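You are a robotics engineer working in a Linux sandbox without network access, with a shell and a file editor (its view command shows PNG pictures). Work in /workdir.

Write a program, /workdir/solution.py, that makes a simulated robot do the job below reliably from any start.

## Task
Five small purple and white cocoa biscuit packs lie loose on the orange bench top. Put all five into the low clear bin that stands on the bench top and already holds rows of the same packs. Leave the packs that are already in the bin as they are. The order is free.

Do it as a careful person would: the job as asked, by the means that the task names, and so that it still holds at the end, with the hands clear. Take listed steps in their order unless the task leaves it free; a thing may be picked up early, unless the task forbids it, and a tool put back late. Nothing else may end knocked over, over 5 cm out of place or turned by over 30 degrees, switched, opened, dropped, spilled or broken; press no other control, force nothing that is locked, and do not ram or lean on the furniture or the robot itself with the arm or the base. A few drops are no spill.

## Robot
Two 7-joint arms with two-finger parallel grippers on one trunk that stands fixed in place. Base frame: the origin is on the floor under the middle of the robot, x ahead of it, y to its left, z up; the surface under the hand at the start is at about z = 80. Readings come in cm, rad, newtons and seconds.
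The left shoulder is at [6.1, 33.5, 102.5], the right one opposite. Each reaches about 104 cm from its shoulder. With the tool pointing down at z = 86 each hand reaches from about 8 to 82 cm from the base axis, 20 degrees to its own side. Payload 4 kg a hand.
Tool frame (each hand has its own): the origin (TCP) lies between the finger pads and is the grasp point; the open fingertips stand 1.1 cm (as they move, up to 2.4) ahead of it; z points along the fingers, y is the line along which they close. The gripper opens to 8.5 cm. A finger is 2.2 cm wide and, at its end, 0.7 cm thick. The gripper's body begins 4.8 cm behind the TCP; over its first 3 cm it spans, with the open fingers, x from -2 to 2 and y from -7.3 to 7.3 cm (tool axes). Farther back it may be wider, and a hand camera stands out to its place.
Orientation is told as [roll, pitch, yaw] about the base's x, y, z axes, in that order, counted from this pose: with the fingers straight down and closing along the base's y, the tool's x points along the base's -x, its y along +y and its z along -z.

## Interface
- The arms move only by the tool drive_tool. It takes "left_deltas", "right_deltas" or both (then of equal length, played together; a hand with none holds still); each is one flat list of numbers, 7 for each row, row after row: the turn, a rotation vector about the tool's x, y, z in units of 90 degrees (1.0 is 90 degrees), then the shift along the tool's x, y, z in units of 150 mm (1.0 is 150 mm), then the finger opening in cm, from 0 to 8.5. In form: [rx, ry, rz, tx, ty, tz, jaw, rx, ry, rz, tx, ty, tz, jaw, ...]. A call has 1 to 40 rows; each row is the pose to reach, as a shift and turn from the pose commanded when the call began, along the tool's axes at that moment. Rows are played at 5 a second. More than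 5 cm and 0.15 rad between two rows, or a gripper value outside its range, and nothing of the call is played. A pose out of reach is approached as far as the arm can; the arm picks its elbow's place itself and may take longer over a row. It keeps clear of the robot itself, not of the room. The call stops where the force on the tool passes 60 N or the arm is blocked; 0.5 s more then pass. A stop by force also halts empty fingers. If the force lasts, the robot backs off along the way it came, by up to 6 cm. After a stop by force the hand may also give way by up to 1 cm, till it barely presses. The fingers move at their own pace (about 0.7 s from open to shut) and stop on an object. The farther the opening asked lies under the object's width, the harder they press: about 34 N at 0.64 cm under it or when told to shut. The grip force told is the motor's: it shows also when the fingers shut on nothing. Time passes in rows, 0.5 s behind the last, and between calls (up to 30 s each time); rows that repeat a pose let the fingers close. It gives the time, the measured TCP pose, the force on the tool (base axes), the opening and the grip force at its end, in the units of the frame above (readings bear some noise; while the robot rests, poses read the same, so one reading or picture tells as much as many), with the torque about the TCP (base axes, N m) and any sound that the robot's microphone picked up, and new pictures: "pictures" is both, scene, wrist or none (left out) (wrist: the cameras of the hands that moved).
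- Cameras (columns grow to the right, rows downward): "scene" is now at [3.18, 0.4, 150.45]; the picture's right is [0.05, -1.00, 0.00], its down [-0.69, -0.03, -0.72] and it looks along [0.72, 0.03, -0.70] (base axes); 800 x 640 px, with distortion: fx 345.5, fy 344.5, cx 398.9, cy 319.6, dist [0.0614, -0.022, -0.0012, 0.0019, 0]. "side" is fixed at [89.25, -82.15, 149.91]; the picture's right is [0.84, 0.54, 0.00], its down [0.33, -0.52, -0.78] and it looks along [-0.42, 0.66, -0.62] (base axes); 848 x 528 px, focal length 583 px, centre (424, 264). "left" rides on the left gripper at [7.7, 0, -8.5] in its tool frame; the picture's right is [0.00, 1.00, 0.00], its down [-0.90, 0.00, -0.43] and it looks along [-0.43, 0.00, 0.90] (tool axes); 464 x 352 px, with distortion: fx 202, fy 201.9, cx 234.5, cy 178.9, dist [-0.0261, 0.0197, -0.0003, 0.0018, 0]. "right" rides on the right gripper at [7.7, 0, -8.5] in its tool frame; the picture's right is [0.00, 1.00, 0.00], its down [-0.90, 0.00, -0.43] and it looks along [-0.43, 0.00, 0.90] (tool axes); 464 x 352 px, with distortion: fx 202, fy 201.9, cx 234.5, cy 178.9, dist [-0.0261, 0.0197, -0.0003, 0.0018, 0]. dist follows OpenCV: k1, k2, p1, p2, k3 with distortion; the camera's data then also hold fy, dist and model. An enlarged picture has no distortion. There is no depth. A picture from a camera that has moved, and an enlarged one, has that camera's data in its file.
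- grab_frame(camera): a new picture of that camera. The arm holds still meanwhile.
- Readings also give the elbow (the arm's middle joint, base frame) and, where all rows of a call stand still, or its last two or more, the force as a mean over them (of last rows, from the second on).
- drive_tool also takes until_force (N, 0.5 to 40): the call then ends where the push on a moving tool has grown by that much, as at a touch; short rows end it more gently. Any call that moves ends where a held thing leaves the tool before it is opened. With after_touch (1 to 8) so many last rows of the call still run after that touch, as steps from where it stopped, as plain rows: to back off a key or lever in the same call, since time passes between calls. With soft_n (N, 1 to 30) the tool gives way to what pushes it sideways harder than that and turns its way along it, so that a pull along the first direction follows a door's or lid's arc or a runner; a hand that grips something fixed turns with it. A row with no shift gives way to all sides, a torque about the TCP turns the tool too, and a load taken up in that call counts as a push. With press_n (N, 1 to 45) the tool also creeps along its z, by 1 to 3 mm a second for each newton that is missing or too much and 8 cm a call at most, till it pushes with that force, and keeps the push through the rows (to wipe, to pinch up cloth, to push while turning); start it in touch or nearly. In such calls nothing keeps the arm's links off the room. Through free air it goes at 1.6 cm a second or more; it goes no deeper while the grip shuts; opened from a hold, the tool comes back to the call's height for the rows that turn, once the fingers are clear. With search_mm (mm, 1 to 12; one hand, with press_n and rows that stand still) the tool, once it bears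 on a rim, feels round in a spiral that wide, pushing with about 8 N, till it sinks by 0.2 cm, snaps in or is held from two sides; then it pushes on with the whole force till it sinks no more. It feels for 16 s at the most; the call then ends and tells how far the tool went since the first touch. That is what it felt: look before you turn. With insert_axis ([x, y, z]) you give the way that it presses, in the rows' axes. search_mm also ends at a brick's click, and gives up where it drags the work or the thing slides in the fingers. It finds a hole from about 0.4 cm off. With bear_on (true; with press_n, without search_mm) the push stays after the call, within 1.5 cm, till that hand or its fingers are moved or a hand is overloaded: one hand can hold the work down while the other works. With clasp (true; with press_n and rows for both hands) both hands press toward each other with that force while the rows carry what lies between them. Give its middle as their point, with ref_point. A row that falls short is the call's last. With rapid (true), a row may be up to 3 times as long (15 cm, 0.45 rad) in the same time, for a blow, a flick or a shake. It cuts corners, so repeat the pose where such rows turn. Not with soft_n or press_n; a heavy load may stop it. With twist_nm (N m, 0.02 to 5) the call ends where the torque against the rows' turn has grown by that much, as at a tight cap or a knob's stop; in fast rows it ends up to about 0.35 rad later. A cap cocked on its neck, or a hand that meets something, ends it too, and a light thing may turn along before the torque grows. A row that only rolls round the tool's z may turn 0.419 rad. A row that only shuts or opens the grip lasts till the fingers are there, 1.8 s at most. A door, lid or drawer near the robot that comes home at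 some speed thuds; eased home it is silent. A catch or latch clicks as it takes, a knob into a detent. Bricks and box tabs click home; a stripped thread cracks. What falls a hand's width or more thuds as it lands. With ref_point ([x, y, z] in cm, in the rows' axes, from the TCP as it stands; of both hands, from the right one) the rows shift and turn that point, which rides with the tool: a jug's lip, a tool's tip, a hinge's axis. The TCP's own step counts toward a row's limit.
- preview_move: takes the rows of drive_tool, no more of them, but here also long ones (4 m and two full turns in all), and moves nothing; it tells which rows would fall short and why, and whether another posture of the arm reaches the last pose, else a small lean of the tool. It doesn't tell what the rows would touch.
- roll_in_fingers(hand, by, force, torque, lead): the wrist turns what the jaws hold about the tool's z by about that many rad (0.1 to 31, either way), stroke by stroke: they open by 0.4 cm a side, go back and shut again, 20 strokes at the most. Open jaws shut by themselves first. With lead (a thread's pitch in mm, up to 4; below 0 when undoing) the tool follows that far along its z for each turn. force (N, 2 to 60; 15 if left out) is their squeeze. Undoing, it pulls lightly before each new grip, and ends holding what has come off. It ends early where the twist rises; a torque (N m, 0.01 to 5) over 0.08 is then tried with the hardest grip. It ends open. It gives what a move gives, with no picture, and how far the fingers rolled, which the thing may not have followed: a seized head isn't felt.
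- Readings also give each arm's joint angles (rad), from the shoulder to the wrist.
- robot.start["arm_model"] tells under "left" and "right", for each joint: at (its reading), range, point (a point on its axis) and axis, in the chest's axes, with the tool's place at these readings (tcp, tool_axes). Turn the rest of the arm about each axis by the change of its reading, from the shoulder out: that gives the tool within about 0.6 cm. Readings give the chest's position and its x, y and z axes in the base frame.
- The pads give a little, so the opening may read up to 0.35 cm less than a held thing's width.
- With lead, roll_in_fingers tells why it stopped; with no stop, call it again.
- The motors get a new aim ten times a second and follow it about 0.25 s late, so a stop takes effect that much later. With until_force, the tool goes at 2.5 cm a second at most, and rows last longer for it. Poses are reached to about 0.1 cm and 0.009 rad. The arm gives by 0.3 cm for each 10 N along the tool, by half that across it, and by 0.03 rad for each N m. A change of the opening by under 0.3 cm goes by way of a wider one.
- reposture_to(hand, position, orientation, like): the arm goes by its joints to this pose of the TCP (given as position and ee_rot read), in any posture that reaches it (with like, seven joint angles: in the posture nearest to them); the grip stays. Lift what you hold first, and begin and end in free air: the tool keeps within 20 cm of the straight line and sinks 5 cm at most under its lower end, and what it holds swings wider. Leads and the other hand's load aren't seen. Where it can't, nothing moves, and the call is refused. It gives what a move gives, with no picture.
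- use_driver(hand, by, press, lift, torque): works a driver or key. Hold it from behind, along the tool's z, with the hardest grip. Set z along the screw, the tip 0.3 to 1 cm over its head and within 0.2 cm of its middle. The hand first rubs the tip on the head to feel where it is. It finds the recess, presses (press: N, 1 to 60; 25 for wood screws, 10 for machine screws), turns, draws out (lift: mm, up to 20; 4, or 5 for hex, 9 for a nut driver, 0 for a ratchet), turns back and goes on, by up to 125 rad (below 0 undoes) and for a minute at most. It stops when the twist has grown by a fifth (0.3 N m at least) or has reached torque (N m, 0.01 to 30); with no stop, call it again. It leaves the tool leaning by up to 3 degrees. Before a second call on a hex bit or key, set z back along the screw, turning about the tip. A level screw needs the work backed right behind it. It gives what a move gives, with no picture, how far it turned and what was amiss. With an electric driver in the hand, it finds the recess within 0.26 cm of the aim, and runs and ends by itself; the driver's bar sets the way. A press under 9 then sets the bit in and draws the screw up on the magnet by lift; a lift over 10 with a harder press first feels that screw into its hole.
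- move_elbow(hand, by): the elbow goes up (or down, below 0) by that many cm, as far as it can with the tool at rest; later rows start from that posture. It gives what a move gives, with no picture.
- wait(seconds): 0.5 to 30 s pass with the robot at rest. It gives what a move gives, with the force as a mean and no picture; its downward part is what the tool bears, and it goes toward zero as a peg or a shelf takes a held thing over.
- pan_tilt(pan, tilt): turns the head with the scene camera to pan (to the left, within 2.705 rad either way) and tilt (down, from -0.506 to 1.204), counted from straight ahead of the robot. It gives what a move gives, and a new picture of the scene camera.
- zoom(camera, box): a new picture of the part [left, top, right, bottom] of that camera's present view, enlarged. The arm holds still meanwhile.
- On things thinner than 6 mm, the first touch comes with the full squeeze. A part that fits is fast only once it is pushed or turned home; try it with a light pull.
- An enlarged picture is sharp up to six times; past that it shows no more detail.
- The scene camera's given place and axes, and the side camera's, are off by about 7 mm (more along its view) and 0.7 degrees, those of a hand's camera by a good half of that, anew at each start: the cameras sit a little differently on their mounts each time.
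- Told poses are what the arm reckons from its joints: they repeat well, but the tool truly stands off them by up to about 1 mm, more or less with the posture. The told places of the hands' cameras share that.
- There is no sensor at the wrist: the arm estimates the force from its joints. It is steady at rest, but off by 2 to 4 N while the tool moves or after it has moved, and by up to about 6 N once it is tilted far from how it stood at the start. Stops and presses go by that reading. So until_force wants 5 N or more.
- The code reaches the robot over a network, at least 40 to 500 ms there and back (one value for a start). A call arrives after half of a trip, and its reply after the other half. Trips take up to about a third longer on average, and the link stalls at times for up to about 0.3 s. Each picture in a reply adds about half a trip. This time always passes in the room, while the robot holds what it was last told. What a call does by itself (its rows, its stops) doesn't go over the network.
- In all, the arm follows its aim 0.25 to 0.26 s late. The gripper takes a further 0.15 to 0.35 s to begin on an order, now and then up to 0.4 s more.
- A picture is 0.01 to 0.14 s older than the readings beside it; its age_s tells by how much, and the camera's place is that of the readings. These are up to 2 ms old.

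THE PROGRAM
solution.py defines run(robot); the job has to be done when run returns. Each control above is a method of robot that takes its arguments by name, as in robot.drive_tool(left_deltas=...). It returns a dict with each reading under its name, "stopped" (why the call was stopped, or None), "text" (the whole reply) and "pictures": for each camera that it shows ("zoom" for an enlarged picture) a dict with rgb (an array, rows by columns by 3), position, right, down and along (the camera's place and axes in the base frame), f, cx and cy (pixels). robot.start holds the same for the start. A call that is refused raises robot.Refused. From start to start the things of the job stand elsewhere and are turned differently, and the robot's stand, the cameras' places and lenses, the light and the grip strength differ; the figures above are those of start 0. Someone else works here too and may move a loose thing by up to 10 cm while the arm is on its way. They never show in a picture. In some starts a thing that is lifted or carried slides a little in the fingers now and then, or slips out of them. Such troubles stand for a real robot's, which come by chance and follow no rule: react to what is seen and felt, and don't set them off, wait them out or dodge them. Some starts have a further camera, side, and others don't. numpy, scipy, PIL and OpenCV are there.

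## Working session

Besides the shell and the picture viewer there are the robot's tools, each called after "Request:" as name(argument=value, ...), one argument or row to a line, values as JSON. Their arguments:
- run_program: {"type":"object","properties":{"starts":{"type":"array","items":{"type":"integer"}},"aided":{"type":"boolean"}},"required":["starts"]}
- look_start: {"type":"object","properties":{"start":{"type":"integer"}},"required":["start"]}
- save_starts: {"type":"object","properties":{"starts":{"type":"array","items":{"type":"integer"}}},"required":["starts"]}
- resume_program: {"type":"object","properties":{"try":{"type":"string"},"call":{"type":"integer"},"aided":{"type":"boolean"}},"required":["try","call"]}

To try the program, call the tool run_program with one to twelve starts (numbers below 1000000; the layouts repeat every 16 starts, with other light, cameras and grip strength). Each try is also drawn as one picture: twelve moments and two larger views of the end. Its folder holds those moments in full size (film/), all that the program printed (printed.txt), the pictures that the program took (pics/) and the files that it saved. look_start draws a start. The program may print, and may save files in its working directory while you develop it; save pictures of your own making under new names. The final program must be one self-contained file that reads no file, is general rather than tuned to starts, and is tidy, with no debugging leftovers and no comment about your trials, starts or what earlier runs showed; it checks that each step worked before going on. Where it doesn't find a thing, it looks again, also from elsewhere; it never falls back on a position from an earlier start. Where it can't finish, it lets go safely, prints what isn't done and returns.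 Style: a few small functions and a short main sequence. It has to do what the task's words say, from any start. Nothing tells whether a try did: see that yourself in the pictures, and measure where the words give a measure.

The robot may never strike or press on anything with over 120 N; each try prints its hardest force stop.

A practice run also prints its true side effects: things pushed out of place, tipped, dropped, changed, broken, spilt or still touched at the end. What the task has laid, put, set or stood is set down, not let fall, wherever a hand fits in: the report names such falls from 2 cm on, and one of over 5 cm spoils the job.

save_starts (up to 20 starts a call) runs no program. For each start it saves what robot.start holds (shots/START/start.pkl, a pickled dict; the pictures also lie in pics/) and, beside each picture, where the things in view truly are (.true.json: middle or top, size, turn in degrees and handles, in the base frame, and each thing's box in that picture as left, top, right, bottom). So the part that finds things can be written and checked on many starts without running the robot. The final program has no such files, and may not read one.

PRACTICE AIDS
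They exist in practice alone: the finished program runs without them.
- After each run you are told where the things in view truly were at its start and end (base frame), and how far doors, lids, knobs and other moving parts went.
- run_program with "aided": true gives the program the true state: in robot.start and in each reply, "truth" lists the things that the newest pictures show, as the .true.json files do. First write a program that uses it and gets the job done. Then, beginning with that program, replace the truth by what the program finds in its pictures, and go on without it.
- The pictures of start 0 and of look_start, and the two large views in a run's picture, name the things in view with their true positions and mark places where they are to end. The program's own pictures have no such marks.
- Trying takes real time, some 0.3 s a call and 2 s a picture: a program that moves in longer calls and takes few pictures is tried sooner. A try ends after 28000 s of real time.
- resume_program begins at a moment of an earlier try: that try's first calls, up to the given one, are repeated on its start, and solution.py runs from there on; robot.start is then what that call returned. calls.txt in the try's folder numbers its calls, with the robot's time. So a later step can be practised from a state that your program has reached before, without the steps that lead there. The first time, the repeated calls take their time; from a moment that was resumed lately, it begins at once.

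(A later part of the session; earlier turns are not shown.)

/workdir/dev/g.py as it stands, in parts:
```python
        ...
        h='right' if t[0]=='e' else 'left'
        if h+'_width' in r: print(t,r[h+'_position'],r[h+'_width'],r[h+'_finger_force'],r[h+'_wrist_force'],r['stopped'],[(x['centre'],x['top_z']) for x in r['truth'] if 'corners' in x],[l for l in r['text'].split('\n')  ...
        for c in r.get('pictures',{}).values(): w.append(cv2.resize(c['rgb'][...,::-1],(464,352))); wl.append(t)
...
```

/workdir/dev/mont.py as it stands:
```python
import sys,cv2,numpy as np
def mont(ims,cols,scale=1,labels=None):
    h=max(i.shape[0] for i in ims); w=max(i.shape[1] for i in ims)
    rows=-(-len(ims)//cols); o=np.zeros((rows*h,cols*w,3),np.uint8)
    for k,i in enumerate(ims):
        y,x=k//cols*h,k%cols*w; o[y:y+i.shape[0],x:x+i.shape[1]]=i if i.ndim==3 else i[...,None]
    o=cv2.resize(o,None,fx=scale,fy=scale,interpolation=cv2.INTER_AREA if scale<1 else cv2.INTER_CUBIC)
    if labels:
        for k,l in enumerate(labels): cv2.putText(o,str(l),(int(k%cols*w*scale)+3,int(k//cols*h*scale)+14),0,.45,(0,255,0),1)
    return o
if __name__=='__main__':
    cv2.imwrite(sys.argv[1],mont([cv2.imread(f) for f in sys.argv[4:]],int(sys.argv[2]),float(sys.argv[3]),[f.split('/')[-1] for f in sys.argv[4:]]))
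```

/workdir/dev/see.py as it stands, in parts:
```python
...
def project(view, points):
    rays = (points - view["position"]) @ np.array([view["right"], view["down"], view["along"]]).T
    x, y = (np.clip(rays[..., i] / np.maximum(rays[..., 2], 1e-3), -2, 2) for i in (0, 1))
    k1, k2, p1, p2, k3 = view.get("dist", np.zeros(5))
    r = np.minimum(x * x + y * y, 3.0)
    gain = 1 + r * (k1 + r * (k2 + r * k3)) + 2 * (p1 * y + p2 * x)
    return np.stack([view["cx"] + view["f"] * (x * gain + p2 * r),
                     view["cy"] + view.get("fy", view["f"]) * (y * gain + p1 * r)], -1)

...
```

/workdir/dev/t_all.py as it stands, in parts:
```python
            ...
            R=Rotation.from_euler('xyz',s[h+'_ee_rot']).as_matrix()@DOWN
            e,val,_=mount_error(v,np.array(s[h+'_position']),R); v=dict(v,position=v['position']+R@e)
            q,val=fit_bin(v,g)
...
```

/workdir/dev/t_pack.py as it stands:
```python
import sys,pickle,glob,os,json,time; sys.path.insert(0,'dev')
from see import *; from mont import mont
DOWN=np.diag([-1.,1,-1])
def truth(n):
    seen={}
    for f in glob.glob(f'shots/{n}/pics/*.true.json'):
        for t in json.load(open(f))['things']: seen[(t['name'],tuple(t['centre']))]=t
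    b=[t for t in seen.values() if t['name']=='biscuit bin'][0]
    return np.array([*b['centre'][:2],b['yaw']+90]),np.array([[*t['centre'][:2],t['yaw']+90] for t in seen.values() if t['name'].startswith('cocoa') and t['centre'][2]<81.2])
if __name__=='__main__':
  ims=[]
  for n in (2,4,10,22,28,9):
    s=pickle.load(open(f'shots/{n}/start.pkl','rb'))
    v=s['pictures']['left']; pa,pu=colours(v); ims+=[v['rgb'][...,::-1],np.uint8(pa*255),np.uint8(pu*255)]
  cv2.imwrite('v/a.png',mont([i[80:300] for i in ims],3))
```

```bash
cd /workdir; cat > dev/stock.py <<'E'
import sys,glob,json,collections; sys.path.insert(0,'dev')
import numpy as np
from t_pack import truth
C=collections.Counter()
for n in range(16):
    b,P=truth(n); c,s=np.cos(np.radians(b[2])),np.sin(np.radians(b[2]))
    for f in glob.glob(f'shots/{n}/pics/*.true.json'):
        for t in json.load(open(f))['things']:
            if t['name'].startswith('cocoa') and t['centre'][2]>81.2:
                d=np.array(t['centre'][:2])-b[:2]; C[(round(2*(c*d[0]+s*d[1]))/2,t['centre'][2],t['tilt'],t['foot_top_z'][1])]+=1
print(sorted(C.items()))
E
python3 dev/stock.py
cat > sol.py <<'E'
"""Put the five loose cocoa biscuit packs into the free end of the clear bin.

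Lengths are in cm and angles in degrees. A thing on the bench is (x, y, turn of its long axis); the
bin's axis points to its free end. A tool pose is (x, y, z, heading, lean, roll): the hand camera
sits on the side of the heading, and the lean swings the fingers toward it.
"""
import cv2
import numpy as np
from scipy import ndimage
from scipy.spatial.transform import Rotation

PACK_COUNT = 5
BENCH = 80.0
PACK = np.array([3.8, 2.9, 1.05])       # half sizes
BIN = np.array([19.35, 12.0])           # half sizes, to the middle of the walls
RIM, WALL = 11.5, 0.3
STOCK_ALONG = [-8.0, -5.0, -2.0, 1.0, 3.5]      # side profile of the packs already in the bin
STOCK_HEIGHT = [5.8, 5.0, 3.2, 2.6, 2.0]
SLOTS = np.array([(8.0, -6.6), (8.0, 0.0), (8.0, 6.6), (14.7, -3.3), (14.7, 3.3)])

SHOULDER = np.array([6.1, 33.5, 102.5])
UPPER_ARM, FOREARM, WRIST_TO_TCP, REACH = 42.1, 31.4, 31.0, 72.3
OPEN, GRIP = 8.5, 3.8                   # the packs are soft: a harder grip would crease them
TRAVEL_Z = BENCH + RIM + 5.5
TOUCH_N = 10.0


class Setback(Exception):
    """A step did not work out; the job goes on from a fresh look."""


# ---------------------------------------------------------------- geometry

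def grid(*axes):
    return np.stack(np.meshgrid(*axes, indexing="ij"), -1).reshape(-1, len(axes)).astype(float)


def line(*corners, step=1.0):
    corners = np.array(corners, float)
    return np.vstack([np.linspace(a, b, int(np.linalg.norm(b - a) / step) + 2)
                      for a, b in zip(corners, corners[1:])])


def turned(x, y, angle):
    c, s = np.cos(np.radians(angle)), np.sin(np.radians(angle))
    return c * x - s * y, s * x + c * y


def from_thing(things, points):
    """Base-frame places of points given as (along, across, height) on one thing or on many."""
    x, y, turn = np.moveaxis(np.asarray(things, float)[..., None, :3], -1, 0)
    along, across, height = np.asarray(points, float).T
    dx, dy = turned(along, across, turn)
    return np.stack(np.broadcast_arrays(x + dx, y + dy, BENCH + height), -1)


def to_thing(thing, points):
    """The inverse of from_thing, as three arrays."""
    return *turned(points[..., 0] - thing[0], points[..., 1] - thing[1], -thing[2]), points[..., 2] - BENCH


def beyond(half_sizes, along, across):
    """How far a point lies outside a rectangle (below zero: inside)."""
    return np.maximum(abs(along) - half_sizes[0], abs(across) - half_sizes[1])


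def tool_axes(poses):
    return Rotation.from_euler("ZYX", poses[..., 3:] * [1, -1, 1] + [0, 0, 180], degrees=True).as_matrix()


def from_tool(poses, points):
    return poses[..., None, :3] + np.asarray(points, float) @ np.swapaxes(tool_axes(poses), -1, -2)


def fingertip(jaw):
    """How far the fingertips stand ahead of the TCP."""
    return np.interp(jaw, [0, 3.8, 5.8, 7.2, 8.5], [2.4, 2.3, 2.0, 1.6, 1.1])


def mirrored(points):
    return np.vstack([np.asarray(points) * signs for signs in grid([1, -1], [1, -1], [1])])


def pad_corners(jaw):
    return mirrored(grid([1.05], [jaw / 2, jaw / 2 + 0.7], [fingertip(jaw)]))


def hand_outline(jaw):
    """Tool-frame points on the fingers, their links, the camera and the back of the hand."""
    y, z = jaw / 2, fingertip(jaw)
    finger = line((1.1, y + 1.3, z - 0.6), (1.9, y + 1.3, z - 3.9), (1.4, y + 3.15, z - 4.6),
                  (1.4, 6.8, -7.7), (1.4, 6.8, -9.2), (2.9, 2.9, -10.3), (3.2, 3.2, -20), step=2)
    camera = line((6.5, 1.3, -9.4), (8.8, 1.3, -8.4), (9.8, 1.3, -10.7), step=2)
    back = line((-3.1, 1.8, -8.4), (-5.4, 1.8, -8.4), (-5.4, 1.8, -14), (-4.6, 1.8, -20), step=1.5)
    ends = np.vstack([camera, back])
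    return np.unique(np.vstack([pad_corners(jaw), mirrored(finger), ends, ends * [1, -1, 1]]), axis=0)


def bulge(along, across):
    """Half the thickness of the pillow-shaped pack."""
    return PACK[2] * np.clip(1 - (along / 3.3) ** 4, 0, 1) * np.clip(1 - (across / PACK[1]) ** 4, 0, 1)


def pack_skin(side):
    """A 7 x 5 net of points on a lying pack's top (side 1) or underside (side -1)."""
    along, across = (grid(np.linspace(-1, 1, 7), np.linspace(-1, 1, 5)) * PACK[:2]).T
    return np.stack([along, across, PACK[2] + side * bulge(along, across)], -1)


# ---------------------------------------------------------------- seeing

def camera_axes(view):
    return np.array([view["right"], view["down"], view["along"]])


def project(view, points):
    rays = (points - view["position"]) @ camera_axes(view).T
    x, y = (np.clip(rays[..., i] / np.maximum(rays[..., 2], 1e-3), -2, 2) for i in (0, 1))
    k1, k2, p1, p2, k3 = view.get("dist", np.zeros(5))
    r = np.minimum(x * x + y * y, 3.0)
    gain = 1 + r * (k1 + r * (k2 + r * k3)) + 2 * (p1 * y + p2 * x)
    return np.stack([view["cx"] + view["f"] * (x * gain + p2 * r),
                     view["cy"] + view.get("fy", view["f"]) * (y * gain + p1 * r)], -1)


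def sample(view, image, points):
    pixels = project(view, points)
    return ndimage.map_coordinates(image, [pixels[..., 1], pixels[..., 0]], order=1)


def blur(image, sigma):
    return cv2.GaussianBlur(image.astype(np.float32), (0, 0), sigma)


def maximise(score, start, steps, count):
    trials = start + grid(*[np.arange(-count, count + 1) * step for step in steps])
    values = score(trials)
    return trials[values.argmax()], values.max()


def colours(view):
    """Maps of what is pale (not the bench's orange) and of what is purple."""
    r, g, b = cv2.split(blur(view["rgb"], 0.6))
    pale = np.clip(b / (r + 5) / 0.8, 0, 1)
    return pale, np.clip(3 * (r + 3 * b - 4 * g) / (r + g + b + 30), -0.3, 1) * pale ** 2


def clutter(view):
    """Map of what is neither the orange bench top nor a glint on it."""
    r, g, b = cv2.split(blur(view["rgb"], 1.0))
    orange = (r - b > 0.15 * r) & (g - b > 0.12 * (r - b)) & (g - b < 0.65 * (r - b))
    return (~orange & (r < 240)).astype(np.float32)


def camera_offset(view, pose, jaw):
    """How far a hand camera sits from its told place (tool axes), by where it sees the finger pads."""
    y, z = jaw / 2, fingertip(jaw)
    pad = line((0.95, y + 0.6, z - 0.05), (0.95, y, z - 0.05), (-1.1, y, z), (-1.1, y, z - 3.5), step=0.15)
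    pads = from_tool(pose, [pad, pad * [1, -1, 1]])
    tangent = np.gradient(project(view, pads), axis=1)
    outward = tangent[..., ::-1] * [[[-1, 1]], [[1, -1]]] / np.linalg.norm(tangent, axis=-1, keepdims=True)

    def contrast(shifts):
        points = pads - (shifts @ camera_axes(view))[:, None, None]
        return sum(sample(view, slopes[1 - i], points) * outward[..., i] for i in (0, 1)).mean((1, 2))

    shift = np.zeros(3)
    for step, count, sigma in ((0.12, 8, 1.5), (0.03, 4, 0.7)):
        slopes = np.gradient(blur(np.clip(view["rgb"].max(-1), 60, 150), sigma))
        shift, _ = maximise(contrast, shift, (step, step, 2 * step), count)
    return shift @ camera_axes(view) @ tool_axes(pose)


def find_packs(view, middle, reach):
    """Packs within reach of a place: pale rectangles with two purple ends on a darker ground."""
    span, cell = np.linspace(-reach, reach, 201, retstep=True)
    spots = grid(middle[0] + span, middle[1] + span, [BENCH + PACK[2]]).reshape(len(span), len(span), 3)
    pale, purple = (sample(view, image, spots) for image in colours(view))
    x, y = np.meshgrid(*[span[abs(span) < 6.01]] * 2, indexing="ij")

    def mean(image, mask):
        return cv2.filter2D(image, -1, np.float32(mask / mask.sum()))

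    def likeness(turn):
        along, across = turned(x, y, -turn)
        out = beyond(PACK, along, across)
        face = mean(purple, (out < 0) & (abs(along) < 2.6))
        ends = [np.maximum(mean(purple, (out < 0) & (side * along > 2.9)) - face, 0.003) for side in (1, -1)]
        outline = mean(pale, (out < 0) & (out > -1)) - 0.8 * mean(pale, (out > 0) & (out < 0.8))
        return outline * (ends[0] * ends[1]) ** 0.2

    turns = np.arange(0, 180, 4)
    scores = np.array([likeness(turn) for turn in turns])
    best = scores.max(0)
    peaks = np.argwhere((best == ndimage.maximum_filter(best, int(7 / cell))) & (best > 0.3))
    return [np.array([*spots[i, j, :2], turns[scores[:, i, j].argmax()], best[i, j]]) for i, j in peaks]


def bin_scorer(view, near):
    """score(poses, slack): how well the bin's edges at these poses lie on thin pale lines."""
    corners = BIN * [(-1, 1), (1, 1), (1, -1), (-1, -1), (-1, 1)]
    edges = np.vstack([line(*[(*c, RIM) for c in corners[:4]], step=1.5),
                       line(*[(*c, WALL) for c in corners], step=1.5),
                       *[line((*c, WALL), (*c, RIM), step=1.5) for c in corners[:4]]])
    per_cm = view["f"] / np.linalg.norm(view["position"] - [near[0], near[1], BENCH + RIM])
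    ridges = np.minimum(ndimage.white_tophat(colours(view)[0], int(0.7 * per_cm) + 4) / 0.3, 1)
    ridges -= ndimage.uniform_filter(ridges, int(6 * per_cm) | 1)
    return lambda poses, slack: sample(view, blur(ridges, slack * per_cm), from_thing(poses, edges)).mean(-1)


def fit_bin(view, pose):
    """The bin's pose, searched within a few cm of a guess."""
    score = bin_scorer(view, pose)
    for slack, steps, count in ((0.4, (0.6, 0.6, 0.8), 5), (0.2, (0.2, 0.2, 0.5), 4), (0.12, (0.07, 0.07, 0.2), 3)):
        pose, value = maximise(lambda poses: score(poses, slack), pose, steps, count)
    print("bin", pose.round(2), round(value, 3))  # DEV
    if value < 0.1:
        raise Setback("the bin is not seen where it should be")
    return pose


def guess_bin(view):
    """Rough pose of the bin: its block of packs gives the place, its edges the turn."""
    spots = grid(np.arange(20, 105, 0.5), np.arange(-75, 75, 0.5), [BENCH + 4]).reshape(170, -1, 3)
    maps = colours(view)
    pale, purple = (np.maximum(sample(view, image, spots), 0) for image in maps)
    block = ndimage.uniform_filter(pale, 40) - ndimage.uniform_filter(pale, 72)
    block *= ndimage.uniform_filter(purple, 40) * ndimage.uniform_filter(pale * (1 - purple), 40)
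    x, y, _ = spots.reshape(-1, 3)[block.argmax()]
    poses = grid(x + np.arange(-5, 6), y + np.arange(-5, 6), np.arange(-180, 180, 3))
    poses[:, :2] = from_thing(poses, [(8, 0, 0)])[:, 0, :2]
    stock = grid(np.arange(-17, 0, 4), [-9, -3.9, 3.9, 9], [4])
    values = bin_scorer(view, (x, y))(poses, 0.4)
    values += sample(view, 0.2 * (maps[0] + maps[1]), from_thing(poses, stock)).mean(-1)
    return poses[values.argmax()]


def head_zoom(robot, view, middle, reach):
    """An enlarged head picture of the bench round a place."""
    pixels = project(view, grid(middle[0] + np.array([-reach, reach]), middle[1] + np.array([-reach, reach]),
                                [BENCH, BENCH + RIM]))
    size = np.array(view["rgb"].shape[1::-1])
    box = np.r_[np.clip(pixels.min(0), 0, size - 50), np.clip(pixels.max(0), 50, size)]
    return robot.zoom(camera="scene", box=[int(v) for v in box])["pictures"]["zoom"]


def gap_to_bin(bin_pose, place):
    return beyond(BIN, *to_thing(bin_pose, np.asarray(place))[:2])


def loose_only(packs, bin_pose):
    """The packs outside the bin, each once."""
    loose = []
    for pack in packs:
        if gap_to_bin(bin_pose, pack) > 1.5 and all(np.linalg.norm(pack[:2] - p[:2]) > 4 for p in loose):
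            loose.append(pack)
    return loose


# ---------------------------------------------------------------- planning

def bin_clearance(bin_pose, points, inside):
    """Least distance of each set of points from the bin's walls and from the packs it came with."""
    along, across, height = to_thing(bin_pose, points)
    out = beyond(BIN, along, across)
    walls = np.maximum((-out if inside else out) - WALL / 2, height - RIM)
    stock = np.maximum(np.maximum(out, along - STOCK_ALONG[-1]), height - np.interp(along, STOCK_ALONG, STOCK_HEIGHT))
    return np.minimum(walls, stock).min(-1)


def crowding(clearance):
    return np.where(clearance < 0.4, np.inf, 8 * np.maximum(1.5 - clearance, 0) ** 2)


def plan_grasp(hand, pack, bin_pose, view=None):
    """(cost, pose, opening) of the best grip: across the pack if there is room, else end to end."""
    free_end = from_thing(bin_pose, [(11, 0, 0)])[0]
    lean_at_bin = np.clip(1.3 * (np.linalg.norm((free_end - hand.shoulder)[:2]) - 62), 0, 30)
    plans = []
    for turn, jaw, extra in ((0, 7.4, 0), (90, 8.2, 6)):
        flip, skew, lean, shift = grid([0, 180], np.arange(-30, 31, 10), np.arange(-30, 46, 5), [-1, 0, 1]).T
        poses = np.zeros((len(flip), 6))
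        poses[:, 3], poses[:, 4] = hand.wrap(pack[2] + turn + flip + skew), lean
        poses[:, :2] = pack[:2] + np.stack(turned(shift - 1.3 * np.sin(np.radians(lean)), 0, poses[:, 3]), -1)
        poses[:, 2] = BENCH + 0.15 - from_tool(poses, pad_corners(GRIP))[..., 2].min(-1)
        cost = extra + (skew / 10) ** 2 + 2 * abs(shift) + abs(lean - lean_at_bin) / 15 + np.maximum(lean - 30, 0) / 2
        cost += hand.strain(poses) + crowding(bin_clearance(bin_pose, from_tool(poses, hand_outline(jaw)), False))
        if view is not None:
            under_fingers = mirrored(grid([0.3, 1.0], jaw / 2 + np.array([0.3, 0.8, 1.3]), [1.0]))
            cost += 15 * sample(view, clutter(view), from_tool(poses, under_fingers)).mean(-1)
        plans.append((cost.min(), poses[cost.argmin()], jaw))
    return min(plans, key=lambda plan: plan[0])


def support(stowed, along, across):
    """Height of the bin's floor, or of the packs laid on it, at these places in the bin."""
    height = np.full(along.shape, WALL)
    for x, y, turn, middle in stowed:
        u, v = turned(along - x, across - y, -turn)
        height = np.maximum(height, np.where(beyond(PACK, u, v) < 0, middle + bulge(u, v), 0))
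    return height


def plan_release(hand, load, jaw, bin_pose, stowed):
    """Tool pose that lays the held pack lowest and tidiest, and where in the bin it then lies.

    load is the pack's underside in the tool frame."""
    level = hand.pose[4]
    along, across, heading, lean, roll = grid(
        [7.2, 8.0, 8.8, 10, 11.5, 13, 14, 14.7], np.arange(-6.6, 6.7, 1.1), np.arange(0, 360, 15),
        np.unique(np.clip(level + np.arange(-30, 31, 10), -30, 50)), [-16, -8, 0, 8, 16]).T
    poses = np.stack([0 * lean, 0 * lean, 0 * lean, hand.wrap(bin_pose[2] + heading), lean, roll], -1)
    poses[:, :3] = (from_thing(bin_pose, np.stack([along, across, 0 * lean + WALL], -1))
                    - from_tool(poses, [load.mean(0)])[:, 0])
    poses = poses[np.isfinite(hand.strain(poses))]
    poses = poses[bin_clearance(bin_pose, from_tool(poses, load[[0, 4, -5, -1]]), True) > 0.55]
    if not len(poses):
        raise Setback("the bin's free end is out of reach")

    u, v, height = to_thing(bin_pose, from_tool(poses, np.vstack([load, pad_corners(GRIP), pad_corners(jaw)])))
    rise = (support(stowed, u, v) - height).max(-1) + 0.25
    poses[:, 2] += rise
    u, v, height = (a[:, :len(load)] for a in (u, v, height + rise[:, None]))
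    turn = np.degrees(np.arctan2(v[:, -5] - v[:, 0], u[:, -5] - u[:, 0]))
    rest = (support(stowed, u, v) - pack_skin(-1)[:, 2]).max(-1) + PACK[2]
    lying = np.stack([u.mean(-1), v.mean(-1), turn, rest], -1)

    off_slot = np.linalg.norm(lying[:, None, :2] - SLOTS, axis=-1).min(-1) + 2 * abs(np.sin(np.radians(turn)))
    cost = off_slot + 2 * height.mean(-1) + 2 * rest + hand.strain(poses)
    cost += crowding(bin_clearance(bin_pose, from_tool(poses, hand_outline(jaw)), True))
    if not np.isfinite(cost.min()):
        raise Setback("the hand finds no room in the bin")
    return poses[cost.argmin()], lying[cost.argmin()]


def above(poses, z=TRAVEL_Z):
    return np.where(np.arange(6) == 2, z, poses)


# ---------------------------------------------------------------- moving

class Hand:
    def __init__(self, robot, name):
        self.robot, self.name = robot, name
        self.side = 1 if name == "left" else -1
        self.shoulder = SHOULDER * [1, self.side, 1]
        self.read(robot.start)
        self.jaw = min(robot.start[name + "_width"], OPEN)
        self.offset = np.zeros(3)
        self.offset = camera_offset(self.look(), self.pose, self.jaw)

    def wrap(self, heading):
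        """The heading as a number in the one full turn that the wrist can cover."""
        return (heading + 180 + 25 * self.side) % 360 - 180 - 25 * self.side

    def read(self, reply):
        roll, pitch, yaw = np.degrees(reply[self.name + "_ee_rot"])
        self.pose = np.array([*reply[self.name + "_position"], self.wrap(yaw + 180), pitch, -roll])
        self.squeeze = reply[self.name + "_finger_force"]

    def look(self):
        view = self.robot.grab_frame(camera=self.name)["pictures"][self.name]
        return dict(view, position=view["position"] + tool_axes(self.pose) @ self.offset)

    def wrist(self, poses):
        """The wrist's place, counted from the shoulder."""
        return poses[..., :3] - WRIST_TO_TCP * tool_axes(poses)[..., 2] - self.shoulder

    def strain(self, poses):
        """Cost of coming down to these poses from travel height; infinite where the arm can't."""
        fingers = tool_axes(poses)[..., 2]
        low = self.wrist(poses)
        span, bearing = np.hypot(low[:, 0], low[:, 1]), np.degrees(np.arctan2(low[:, 1], low[:, 0]))
        outward, _ = turned(fingers[:, 0], fingers[:, 1], -bearing)
        twist = abs(poses[:, 3] - bearing)
        fine = twist < 150
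        for height in (low[:, 2], low[:, 2] + TRAVEL_Z - poses[:, 2]):
            length = np.hypot(span, height)
            at_wrist = np.arccos(np.clip((length ** 2 + FOREARM ** 2 - UPPER_ARM ** 2) / (2 * length * FOREARM), -1, 1))
            bend = np.degrees(np.arctan2(height, span) - at_wrist - np.arctan2(fingers[:, 2], outward))
            fine &= (length < REACH) & (span > 20) & (bend > 12) & (bend < 110)
        return np.where(fine, (twist / 100) ** 4, np.inf)

    def path(self, poses, step):
        """Poses at most one row apart from here through the given ones, drawn in to the arm's reach."""
        rows = []
        for a, b in zip([self.pose, *poses], poses):
            count = max(np.linalg.norm((b - a)[:3]) / step, abs(b - a)[3:].sum() / 8)
            rows.extend(np.linspace(a, b, int(count) + 2)[1:])
        rows = np.array(rows)
        wrist = self.wrist(rows)
        share = np.sqrt((REACH + 0.3) ** 2 - wrist[:, 2] ** 2) / np.hypot(wrist[:, 0], wrist[:, 1])
        rows[:, :2] -= wrist[:, :2] * np.maximum(1 - share, 0)[:, None]
        return rows

    def move(self, *poses, jaw=None, step=3.5, **options):
        """Drive through the poses; raises Setback unless the tool arrives."""
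        self.jaw = self.jaw if jaw is None else jaw
        path = self.path(poses, step)
        for rows in np.array_split(path, len(path) // 40 + 1):
            axes = tool_axes(self.pose)
            turns = Rotation.from_matrix(axes.T @ tool_axes(rows)).as_rotvec() / (np.pi / 2)
            deltas = np.c_[turns, (rows[:, :3] - self.pose[:3]) @ axes / 15, np.full(len(rows), self.jaw)]
            reply = self.robot.drive_tool(**{self.name + "_deltas": deltas.ravel().tolist()}, **options)
            self.read(reply)
            miss = abs(self.pose - rows[-1])
            if miss[:3].max() > 0.7 or miss[3:].max() > 4:
                raise Setback(f"the {self.name} hand did not arrive ({reply['stopped'] or 'out of reach'})")

    def set_jaw(self, jaw):
        self.move(self.pose, jaw=jaw)

    def lower(self, pose, bin_pose):
        """Come straight down on a pose, slowly and by feel wherever something is near."""
        near_bin = bin_clearance(bin_pose, from_tool(pose, hand_outline(self.jaw)), gap_to_bin(bin_pose, pose) < 0) < 2.5
        self.move(above(pose), above(pose, pose[2] + (11 if near_bin else 4)), step=2.5)
        self.move(pose, step=0.5, until_force=TOUCH_N)

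    def park(self):
        """Rise, then go where the head sees past the arm."""
        rest = np.array([30, 55 * self.side, 110, 0, 0, 0], float)
        if abs(self.pose - rest).max() > 2:
            self.move(above(self.pose, max(self.pose[2], TRAVEL_Z)), rest)


# ---------------------------------------------------------------- the job

class Job:
    def __init__(self, robot):
        self.robot = robot
        self.hands = [Hand(robot, "left"), Hand(robot, "right")]
        self.bin = None
        self.loose = []
        self.stowed = []        # (along, across, turn, height) in the bin

    def survey(self):
        """Find the bin and the loose packs with the head camera."""
        for hand in self.hands:
            hand.park()
        view = self.robot.pan_tilt(pan=0.0, tilt=0.85)["pictures"]["scene"]
        guess = guess_bin(head_zoom(self.robot, view, (65, 0), 40))
        self.bin = fit_bin(head_zoom(self.robot, view, guess, 25), guess)
        packs = [pack for y in (45, 0, -45)
                 for pack in find_packs(head_zoom(self.robot, view, (65, y), 35), (65, y), 38)]
        self.loose = loose_only(packs, self.bin)
        print("loose", np.round(self.loose, 2))  # DEV

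    def choose(self):
        """The next pack and its hand. The hand farther from the bin goes first, as it has less choice there."""
        options = []
        for index, pack in enumerate(self.loose):
            costs = [plan_grasp(hand, pack, self.bin)[0] - 0.5 * hand.side * pack[1] for hand in self.hands]
            hand = self.hands[int(np.argmin(costs))]
            turn = hand.side * from_thing(self.bin, [(11, 0, 0)])[0, 1] > 0
            options.append((min(costs) + 0.5 * hand.side * pack[1] + 100 * turn, index, hand))
        cost, index, hand = min(options)
        if not np.isfinite(cost):
            raise Setback("no hand can get at the remaining packs")
        return hand, self.loose.pop(index)

    def aim(self, hand, pack):
        """Hover over a pack till the hand camera confirms it; gives the pack, the grip and the opening."""
        _, grasp, jaw = plan_grasp(hand, pack, self.bin)
        for _ in range(4):
            hand.move(above(grasp), jaw=jaw)
            view = hand.look()
            if gap_to_bin(self.bin, pack) < 13:
                self.bin = fit_bin(view, self.bin)
            seen = loose_only(find_packs(view, pack, 15), self.bin)
            if not seen:
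                raise Setback("the pack is no longer there")
            expected, pack = pack, min(seen, key=lambda p: np.linalg.norm((p - pack)[:2]))
            cost, grasp, jaw = plan_grasp(hand, pack, self.bin, view)
            print("pack", pack.round(2), "grasp", round(cost, 1), grasp.round(1), jaw)  # DEV
            if not np.isfinite(cost):
                raise Setback("no room to grip the pack")
            if np.linalg.norm((pack - expected)[:2]) < 3:
                return pack, grasp, jaw
        raise Setback("the pack does not lie still")

    def transfer(self, hand, pack):
        """Take one pack from the bench and lay it in the bin."""
        for other in self.hands:
            if other is not hand:
                other.park()
        pack, grasp, jaw = self.aim(hand, pack)
        hand.jaw = jaw
        hand.lower(grasp, self.bin)
        top, load = ((from_thing(pack, pack_skin(side)) - grasp[:3]) @ tool_axes(grasp) for side in (1, -1))
        if not shows_pack(hand.look(), from_tool(hand.pose, top)):
            raise Setback("the pack is not between the fingers")
        hand.move(grasp, jaw=GRIP)
        hand.move(above(grasp), step=2.5)
        if not shows_pack(hand.look(), from_tool(hand.pose, top)):
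            raise Setback("the pack did not come along")
        release, lying = plan_release(hand, load, jaw - 1, self.bin, self.stowed)
        hand.move(above(release), step=3)
        view = hand.look()
        if not shows_pack(view, from_tool(hand.pose, top)):
            raise Setback("the pack was lost on the way")
        before, self.bin = self.bin, fit_bin(view, self.bin)
        release[:3] = from_thing(self.bin, [to_thing(before, release)])[0]
        release[3] += self.bin[2] - before[2]
        print("release", release.round(1), "lying", lying.round(1), from_thing(self.bin, [lying[[0, 1, 3]]]).round(1))  # DEV
        hand.lower(release, self.bin)
        hand.move(release, jaw=jaw - 1)
        hand.move(above(release), step=2.5)
        if not shows_pack(hand.look(), from_tool(release, top)):
            raise Setback("the pack is not seen where it was laid")
        self.stowed.append(lying)


def shows_pack(view, top):
    """Whether a pack fills the picture where its top is expected."""
    inner = top.mean(0) + 0.7 * (top - top.mean(0))
    share = (sample(view, colours(view)[0], inner) > 0.7).mean()
    print("shows", round(share, 2))  # DEV
    return share > 0.5


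def run(robot):
    job = Job(robot)
    for _ in range(2 * PACK_COUNT):
        try:
            if not job.loose:
                job.survey()
            if not job.loose:
                break
            job.transfer(*job.choose())
        except (Setback, robot.Refused) as trouble:
            print("Looking again:", trouble)
            job.loose = []
    print(f"{len(job.stowed)} of {PACK_COUNT} packs were laid in the bin.")
E
cat > dev/t_plan.py <<'E'
import sys,time; sys.path[:0]=['.','dev']
import numpy as np, cv2, sol
from sol import *
from t_pack import truth
from mont import mont
def mk(name):
    h=Hand.__new__(Hand); h.name=name; h.side=1 if name=='left' else -1; h.shoulder=SHOULDER*[1,h.side,1]; return h
def sim(b,P,verbose=False):
    j=Job.__new__(Job); j.hands=[mk('left'),mk('right')]; j.bin=b; j.loose=list(P); j.stowed=[]; out=[]
    while j.loose:
        try:
            h,p=j.choose(); c,g,jaw=plan_grasp(h,p,b); h.pose=g
            load=(from_thing(p,pack_skin(-1))-g[:3])@tool_axes(g)
            t=time.time(); r,ly=plan_release(h,load,jaw-1,b,j.stowed); j.stowed.append(ly)
            cg=bin_clearance(b,from_tool(g,hand_outline(jaw)),False); cr=bin_clearance(b,from_tool(r,hand_outline(jaw-1)),True)
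            out.append((jaw,cg,cr,ly[3]))
            if verbose: print('  ',h.name[0],p.round(),'c%.1f'%c,g[3:5].round(),jaw,'clr %.1f'%cg,'->',r[2:].round(1),ly.round(1),'clr %.1f'%cr,'%.1fs'%(time.time()-t))
        except Setback as e:
            print('   FAIL',e,b.round(),np.round(j.loose) if 'remaining' in str(e) else (h.name,g.round()))
            if 'remaining' in str(e): break
    im=np.zeros((200,260,3),np.uint8); f=lambda u,v:np.int32(np.stack([130+np.array(v)*10,196-np.array(u)*10],-1))
    cv2.polylines(im,[f([3.5,19.2,19.2,3.5],[-11.85,-11.85,11.85,11.85])],True,(255,255,255))
    for k,ly in enumerate(j.stowed):
        q=from_thing(ly,[(3.8,2.9,0),(3.8,-2.9,0),(-3.8,-2.9,0),(-3.8,2.9,0)]); cv2.polylines(im,[f(q[:,0],q[:,1])],True,(0,255,0) if ly[3]<2 else (0,128,255)); cv2.putText(im,str(k),tuple(f(ly[0],ly[1]).tolist()),0,.5,(255,255,255))
    return im,out
if __name__=='__main__':
    ims=[]
    for n in range(16):
        b,P=truth(n); print(n,b); ims.append(sim(b,P,True)[0])
    cv2.imwrite('v/a.png',mont(ims,4,1,list(range(16))))
E
time python3 dev/t_plan.py
```

```text
[((-17.0, 82.7, 52, 85.7), 24), ((-16.5, 82.7, 52, 85.7), 108), ((-14.0, 82.7, 52, 85.7), 120), ((-11.5, 82.7, 52, 85.7), 92), ((-9.0, 82.7, 50, 85.6), 8), ((-8.5, 82.7, 50, 85.6), 68), ((-6.0, 82.6, 47, 85.4), 40), ((-3.0, 82.3, 38, 84.9), 12), ((-3.0, 82.3, 39, 84.9), 16)]
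0 [ 63.1  -8.8 -33. ]
   l [70. 20.  0.] c0.1 [ 0. 25.] 7.4 clr 7.0 -> [ 83.2 -33.   25.    0. ] [ 8.  -0.  -0.   1.4] clr 2.3 0.4s
   l [61. 30.  0.] c0.4 [ 0. 20.] 7.4 clr 10.9 -> [ 84.4 -48.   40.    8. ] [ 14.7  -3.3 -12.1   1.4] clr 1.9 0.4s
   l [45. 38. 41.] c0.8 [41. 15.] 7.4 clr 14.4 -> [ 84.4 -18.   35.   -8. ] [14.7  3.3 12.8  1.6] clr 1.7 0.5s
   r [ 70. -38.  24.] c0.1 [24. 10.] 7.4 clr 3.9 -> [84.7 42.  40.  16. ] [ 8.   6.6 78.2  1.6] clr 1.3 1.7s
   r [ 54. -44. 133.] c0.1 [-47.  10.] 7.4 clr 14.9 -> [84.8 42.   0.   8. ] [   8.    -6.6 -103.6    2. ] clr 1.3 2.0s
1 [ 70.1  -6.5 179. ]
   l [66. 25.  0.] c0.0 [0. 5.] 7.4 clr 12.4 -> [83.1 -1.   5.   0. ] [   8.    -0.  -180.     1.4] clr 3.2 0.8s
   l [ 50.  30. 205.] c0.0 [25.  5.] 7.4 clr 16.9 -> [84.2 -1.  -5.   0. ] [14.7 -3.3 -0.   1.8] clr 1.4 1.3s
   l [75. 15.  0.] c0.3 [ 0. 10.] 7.4 clr 2.5 -> [84.3 -1.   0.   0. ] [ 14.7   3.3 180.    1.8] clr 1.2 1.4s
   r [ 70. -42.  -4.] c0.0 [-4.  0.] 7.4 clr 16.4 -> [ 84.8  89.  -30.  -16. ] [  8.    6.6 -90.    1.5] clr 1.6 2.5s
   r [ 78. -54.  -8.] c1.0 [-8. 15.] 7.4 clr 28.1 -> [84.7 89.   5.  -8. ] [  8.   -6.6 -92.1   1.8] clr 1.3 2.3s
2 [ 56.4   3.7 266. ]
   l [ 70.  41. 187.] c0.1 [7. 5.] 7.4 clr 11.1 -> [ 83.1 -94.    5.    0. ] [  8.   -0.  180.    1.4] clr 2.9 0.7s
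   l [66. 30.  0.] c6.9 [90.  0.] 8.2 clr 1.9 -> [ 83.1 -79.   10.    0. ] [ 14.7   3.3 -75.    1.4] clr 1.5 1.2s
   r [ 77. -41.   1.] c0.7 [ 1. 10.] 7.4 clr 17.2 -> [ 84.8  86.  -10.    0. ] [  14.7   -3.3 -180.     1.7] clr 1.8 2.1s
   r [ 78. -24.  72.] c1.6 [72. 20.] 7.4 clr 5.2 -> [84.6 -4.  10.  16. ] [ 8.   6.6 95.5  1.5] clr 1.5 2.2s
   FAIL no hand can get at the remaining packs [ 56.   4. 266.] [[75. 20.  0.]]
3 [57.   1.4  4. ]
   r [ 67. -30.  44.] c0.2 [44. 10.] 7.4 clr 13.6 -> [83.1  4.  10.   0. ] [ 8.  -0.   0.   1.4] clr 2.7 0.5s
   r [ 74. -48. -89.] c0.7 [-89.  15.] 7.4 clr 28.3 -> [83.6  4.  15.   0. ] [14.7 -3.3  0.   1.8] clr 1.8 0.7s
   l [66. 30.  0.] c0.0 [ 0. 10.] 7.4 clr 8.9 -> [84.3  4.  10.   0. ] [14.7  3.3 -0.   1.8] clr 1.8 1.0s
   l [52. 21. 37.] c0.7 [37.  0.] 7.4 clr 1.4 -> [ 84.7 -86.    0.   -8. ] [  8.    6.6 -90.    1.8] clr 1.2 1.3s
   l [75. 20.  0.] c7.7 [-80.  15.] 8.2 clr 1.5 -> [ 84.9 -71.   15.   -8. ] [ 8.  -6.6  2.8  2.1] clr 1.6 1.4s
4 [ 71.6 -11.3 -24. ]
   l [75. 15.  0.] c0.0 [ 0. 30.] 7.4 clr 4.4 -> [ 83.3 -24.   40.    0. ] [ 8.  -0.   0.   1.4] clr 1.6 0.3s
   l [66. 25.  0.] c0.3 [ 0. 25.] 7.4 clr 10.2 -> [ 84.5 -39.   50.    8. ] [ 14.7  -3.3 -11.3   1.4] clr 2.2 0.4s
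   l [53. 31. 27.] c0.7 [27. 20.] 7.4 clr 11.8 -> [ 84.8 -24.   50.    0. ] [14.7  3.3  0.   1.4] clr 1.8 0.4s
   r [ 76. -43. 172.] c0.0 [-8. 20.] 7.4 clr 8.8 -> [85. 51. 40. 16.] [  8.    6.6 -99.2   1.5] clr 1.7 0.8s
   r [ 46. -55. 255.] c0.7 [-105.   20.] 7.4 clr 26.8 -> [ 85.2 -39.   40.  -16. ] [  8.8  -6.6 -20.8   2.1] clr 1.3 0.8s
5 [59.3 -1.   5. ]
   l [61. 30.  0.] c0.1 [ 0. 15.] 7.4 clr 11.7 -> [83.2  5.  15.   0. ] [14.7  3.3  0.   1.4] clr 1.7 0.6s
   l [55. 42. -2.] c0.1 [-2. 15.] 7.4 clr 23.9 -> [83.3  5.  25.   0. ] [ 8.  -0.  -0.   1.7] clr 2.3 0.9s
   l [70. 20.  0.] c1.9 [-10.  20.] 7.4 clr 1.3 -> [ 84.4 -10.   30.    0. ] [14.7 -3.3 -4.8  1.9] clr 2.5 0.9s
   r [ 47. -26. 133.] c0.3 [-47.  15.] 7.4 clr 3.6 -> [84.5 80.  45.  16. ] [   8.     6.6 -100.3    1.4] clr 1.2 1.2s
   r [ 63. -49. -86.] c0.5 [-86.  15.] 7.4 clr 26.1 -> [85.3  5.  15.   8. ] [14.7  3.3  2.1  3.4] clr 2.9 1.1s
6 [ 73.4 -13.6   3. ]
   l [75. 15.  0.] c0.0 [ 0. 30.] 7.4 clr 9.5 -> [ 83.3 -12.   40.    0. ] [  8.8  -0.  -15.    1.4] clr 1.6 0.3s
   l [66. 25.  0.] c0.3 [ 0. 25.] 7.4 clr 20.0 -> [ 84.7 -12.   45.  -16. ] [  8.8  -6.6 -22.2   1.4] clr 1.4 0.4s
   l [ 56.  36. 171.] c0.7 [-9. 20.] 7.4 clr 32.0 -> [ 85.3 -42.   50.   16. ] [ 14.7  -3.3 141.3   1.7] clr 2.0 0.4s
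   r [ 71. -35. 217.] c0.1 [37. 25.] 7.4 clr 3.3 -> [84.8  3.  35.   0. ] [  14.7    3.3 -180.     2.3] clr 1.8 0.5s
   r [ 75. -46. 255.] c1.6 [65. 25.] 7.4 clr 16.5 -> [84.9 63.  45.   8. ] [   8.     6.6 -105.8    1.8] clr 1.3 0.6s
7 [ 60.8  -6.2 -26. ]
   l [66. 30.  0.] c0.1 [ 0. 20.] 7.4 clr 14.4 -> [ 83.2 -26.   20.    0. ] [ 8.   0.  -0.   1.4] clr 2.5 0.4s
   l [75. 20.  0.] c0.1 [ 0. 20.] 7.4 clr 9.4 -> [ 84.2 -26.   30.    0. ] [14.7  3.3 -0.   1.8] clr 1.7 0.5s
   l [ 48.  20. -78.] c0.4 [-78.  20.] 7.4 clr 2.1 -> [ 84.4 -26.   30.    0. ] [14.7 -3.3 -0.   1.8] clr 1.7 0.6s
   r [ 51. -42. 175.] c0.1 [-5. 10.] 7.4 clr 18.0 -> [84.7 64.   0.   8. ] [  8.   -6.6 -88.6   1.5] clr 1.3 1.8s
   r [ 71. -40. 254.] c0.6 [74. 10.] 7.4 clr 6.3 -> [85. 49. 40. 16.] [   8.     6.6 -101.8    1.4] clr 1.7 2.1s
8 [59.4  2.9 -2. ]
   r [ 80. -26. 183.] c0.0 [ 3. 15.] 7.4 clr 9.4 -> [83.2 -2.  15.   0. ] [ 14.7  -3.3 180.    1.4] clr 1.8 0.5s
   r [ 61. -22. 114.] c0.6 [-66.  15.] 7.4 clr 3.7 -> [83.3 -2.  25.   0. ] [   8.    -0.  -180.     1.7] clr 2.3 0.6s
   l [61. 35.  0.] c0.1 [ 0. 10.] 7.4 clr 13.1 -> [84.5 -2.  20.   0. ] [14.7  3.3  0.   2.1] clr 1.8 1.2s
   l [70. 25.  0.] c0.1 [ 0. 10.] 7.4 clr 3.4 -> [ 84.6 -77.   40.  -16. ] [  8.   -6.6 -78.2   1.4] clr 1.3 1.5s
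   l [57. 46. 27.] c0.1 [27. 10.] 7.4 clr 22.8 -> [85.4 -2.  20.   0. ] [14.7 -3.3 -0.   3.4] clr 1.8 1.8s
9 [ 70.7  -9.6 191. ]
   l [71. 30.  0.] c0.0 [ 0. 10.] 7.4 clr 19.8 -> [83.3 11.  20.   0. ] [  8.   -0.  180.    1.4] clr 1.7 0.7s
   l [ 52.  24. 132.] c0.1 [-48.  10.] 7.4 clr 16.9 -> [84.3 11.   0.   0. ] [14.7 -3.3 -0.   1.8] clr 1.2 1.2s
   l [80. 20.  0.] c0.3 [ 0. 15.] 7.4 clr 8.4 -> [ 83.4 -79.   35.    0. ] [10.   6.6 90.   1.4] clr 2.0 1.4s
   r [ 58. -47. 146.] c0.0 [-34.   0.] 7.4 clr 16.4 -> [ 84.7  11.  -10.    0. ] [14.7  3.3 -0.   2.6] clr 1.8 3.5s
   r [ 85. -45. 194.] c1.7 [14. 25.] 7.4 clr 18.4 -> [ 84.4 101.   25.  -16. ] [ 8.  -6.6 83.3  1.8] clr 1.3 3.7s
10 [68.2 -6.   6. ]
   l [70. 20.  0.] c0.1 [ 0. 25.] 7.4 clr 6.8 -> [83.3  6.  35.   0. ] [14.7  3.3 -0.   1.4] clr 1.8 0.5s
   l [ 74.  33. -14.] c0.1 [-14.  25.] 7.4 clr 20.1 -> [83.3  6.  35.   0. ] [ 8.  -0.   0.   1.7] clr 1.9 0.6s
   l [61. 30.  0.] c0.4 [ 0. 20.] 7.4 clr 17.6 -> [ 83.5 -39.   40.    8. ] [ 14.   -5.5 -42.1   1.4] clr 2.0 0.6s
   r [ 69. -36.   3.] c0.1 [ 3. 20.] 7.4 clr 11.0 -> [ 83.8  96.   20.  -16. ] [10.   6.6 84.6  2.3] clr 1.5 0.9s
   r [ 65. -26.  -9.] c4.0 [-19. -15.] 7.4 clr 1.2 -> [ 84.8 126.  -30.  -16. ] [  8.8  -6.6 134.4   2.5] clr 1.1 0.6s
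11 [61.1 -9.7 13. ]
   l [61. 30.  0.] c0.0 [ 0. 20.] 7.4 clr 19.9 -> [83.2 13.  20.   0. ] [ 8.  -0.  -0.   1.4] clr 2.5 0.6s
   l [70. 20.  0.] c0.0 [ 0. 20.] 7.4 clr 8.2 -> [83.5 13.  20.  -8. ] [14.7  2.2 -2.7  1.9] clr 1.4 0.7s
   l [ 57.  15. 247.] c1.0 [67. 20.] 7.4 clr 3.3 -> [ 83.4 -32.   30.    8. ] [ 14.   -5.5 137.8   1.4] clr 1.8 0.8s
   r [ 59. -32. 110.] c0.7 [-70.   5.] 7.4 clr 2.1 -> [85.1 88.  25.   8. ] [   8.     6.6 -104.3    1.8] clr 1.4 1.3s
   r [ 85. -42.   2.] c0.9 [ 2. 25.] 7.4 clr 16.8 -> [ 84.9 -17.   25.  -16. ] [  8.8  -6.6 -36.7   2.4] clr 1.5 1.2s
12 [55.7 -1.4  4. ]
   l [61. 35.  0.] c0.0 [ 0. 10.] 7.4 clr 16.9 -> [83.1  4.  10.   0. ] [ 8.  -0.  -0.   1.4] clr 2.7 0.7s
   l [70. 25.  0.] c0.0 [ 0. 10.] 7.4 clr 6.3 -> [83.6  4.  10.   0. ] [14.7  3.3 -0.   1.8] clr 1.8 0.9s
   l [ 49.  28. 155.] c0.0 [-25.  10.] 7.4 clr 11.2 -> [83.9  4.  10.  -8. ] [ 14.7  -4.4 178.6   1.7] clr 1.8 1.2s
   r [ 43. -29. -67.] c0.5 [-67.  10.] 7.4 clr 6.0 -> [85. 79. 40. 16.] [ 8.   6.6 78.2  1.4] clr 1.7 1.6s
   r [ 84. -29. 228.] c1.5 [48. 30.] 7.4 clr 12.8 -> [84.5 94.   0.   8. ] [  7.2  -6.6 -85.4   1.4] clr 1.1 1.7s
13 [ 73.4  -6.3 193. ]
   l [66. 35.  0.] c0.1 [ 0. 10.] 7.4 clr 22.9 -> [83.3 13.  20.   0. ] [  8.   -0.  180.    1.4] clr 1.7 0.6s
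   l [75. 25.  0.] c0.1 [ 0. 10.] 7.4 clr 11.2 -> [84.3 13.   0.   0. ] [ 14.7  -3.3 180.    1.8] clr 1.2 0.9s
   l [54. 38. 81.] c0.5 [81. 10.] 7.4 clr 27.1 -> [84.6 13.   0.  -8. ] [ 14.7   3.3 178.6   1.8] clr 1.2 1.4s
   r [ 47. -29. -51.] c0.1 [-51.   0.] 7.4 clr 4.3 -> [ 84.7 103.    0.   -8. ] [  8.   -6.6 -90.    1.8] clr 1.3 2.6s
   r [ 74. -36. -22.] c0.3 [-22.   5.] 7.4 clr 10.0 -> [ 84.8 103.  -15.   -8. ] [  8.    6.6 -90.7   1.4] clr 1.3 3.1s
14 [ 53.2 -10.8  -5. ]
   l [61. 30.  0.] c0.0 [ 0. 15.] 7.4 clr 22.0 -> [83.2 -5.  15.   0. ] [14.7  3.3  0.   1.4] clr 1.8 0.7s
   l [70. 20.  0.] c0.0 [ 0. 15.] 7.4 clr 12.9 -> [83.3 -5.  25.   0. ] [ 8.  -0.  -0.   1.7] clr 2.3 0.9s
   l [ 47.  42. -24.] c0.0 [-24.  15.] 7.4 clr 33.1 -> [ 83.4 -50.   25.    8. ] [ 14.   -5.5 -42.9   1.4] clr 1.6 1.1s
   r [ 45. -46. 195.] c0.0 [15.  0.] 7.4 clr 16.6 -> [84.4 85.  30.  16. ] [  8.    6.6 -90.    1.8] clr 1.3 2.7s
   r [ 63. -31. 252.] c1.4 [72. 15.] 7.4 clr 1.5 -> [85. 85. -5.  8.] [  8.   -6.6 -87.8   1.9] clr 1.5 2.8s
15 [71. -1.  0.]
   l [80. 25.  0.] c0.1 [ 0. 30.] 7.4 clr 7.0 -> [83.2  0.  30.   0. ] [ 8.  -0.   0.   1.4] clr 2.1 0.4s
   l [71. 35.  0.] c0.2 [ 0. 25.] 7.4 clr 17.0 -> [84.2  0.  35.   0. ] [14.7  3.3  0.   1.8] clr 1.8 0.5s
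   l [ 57.  27. 143.] c0.2 [-37.  25.] 7.4 clr 10.8 -> [ 84.3 -15.   45.    8. ] [ 14.7  -3.3 168.6   1.4] clr 2.0 0.6s
   r [ 63. -22.  -6.] c0.1 [-6. 25.] 7.4 clr 1.6 -> [84.6 45.  35.   0. ] [ 8.8  6.6 45.   2.2] clr 1.4 0.7s
   r [ 82. -46. -84.] c4.4 [-64.  30.] 7.4 clr 19.1 -> [ 84.6 -30.   40.    0. ] [  8.8  -5.5 -50.3   2.4] clr 1.7 0.6s
real	1m37.850s
user	1m29.500s
sys	0m8.495s
```

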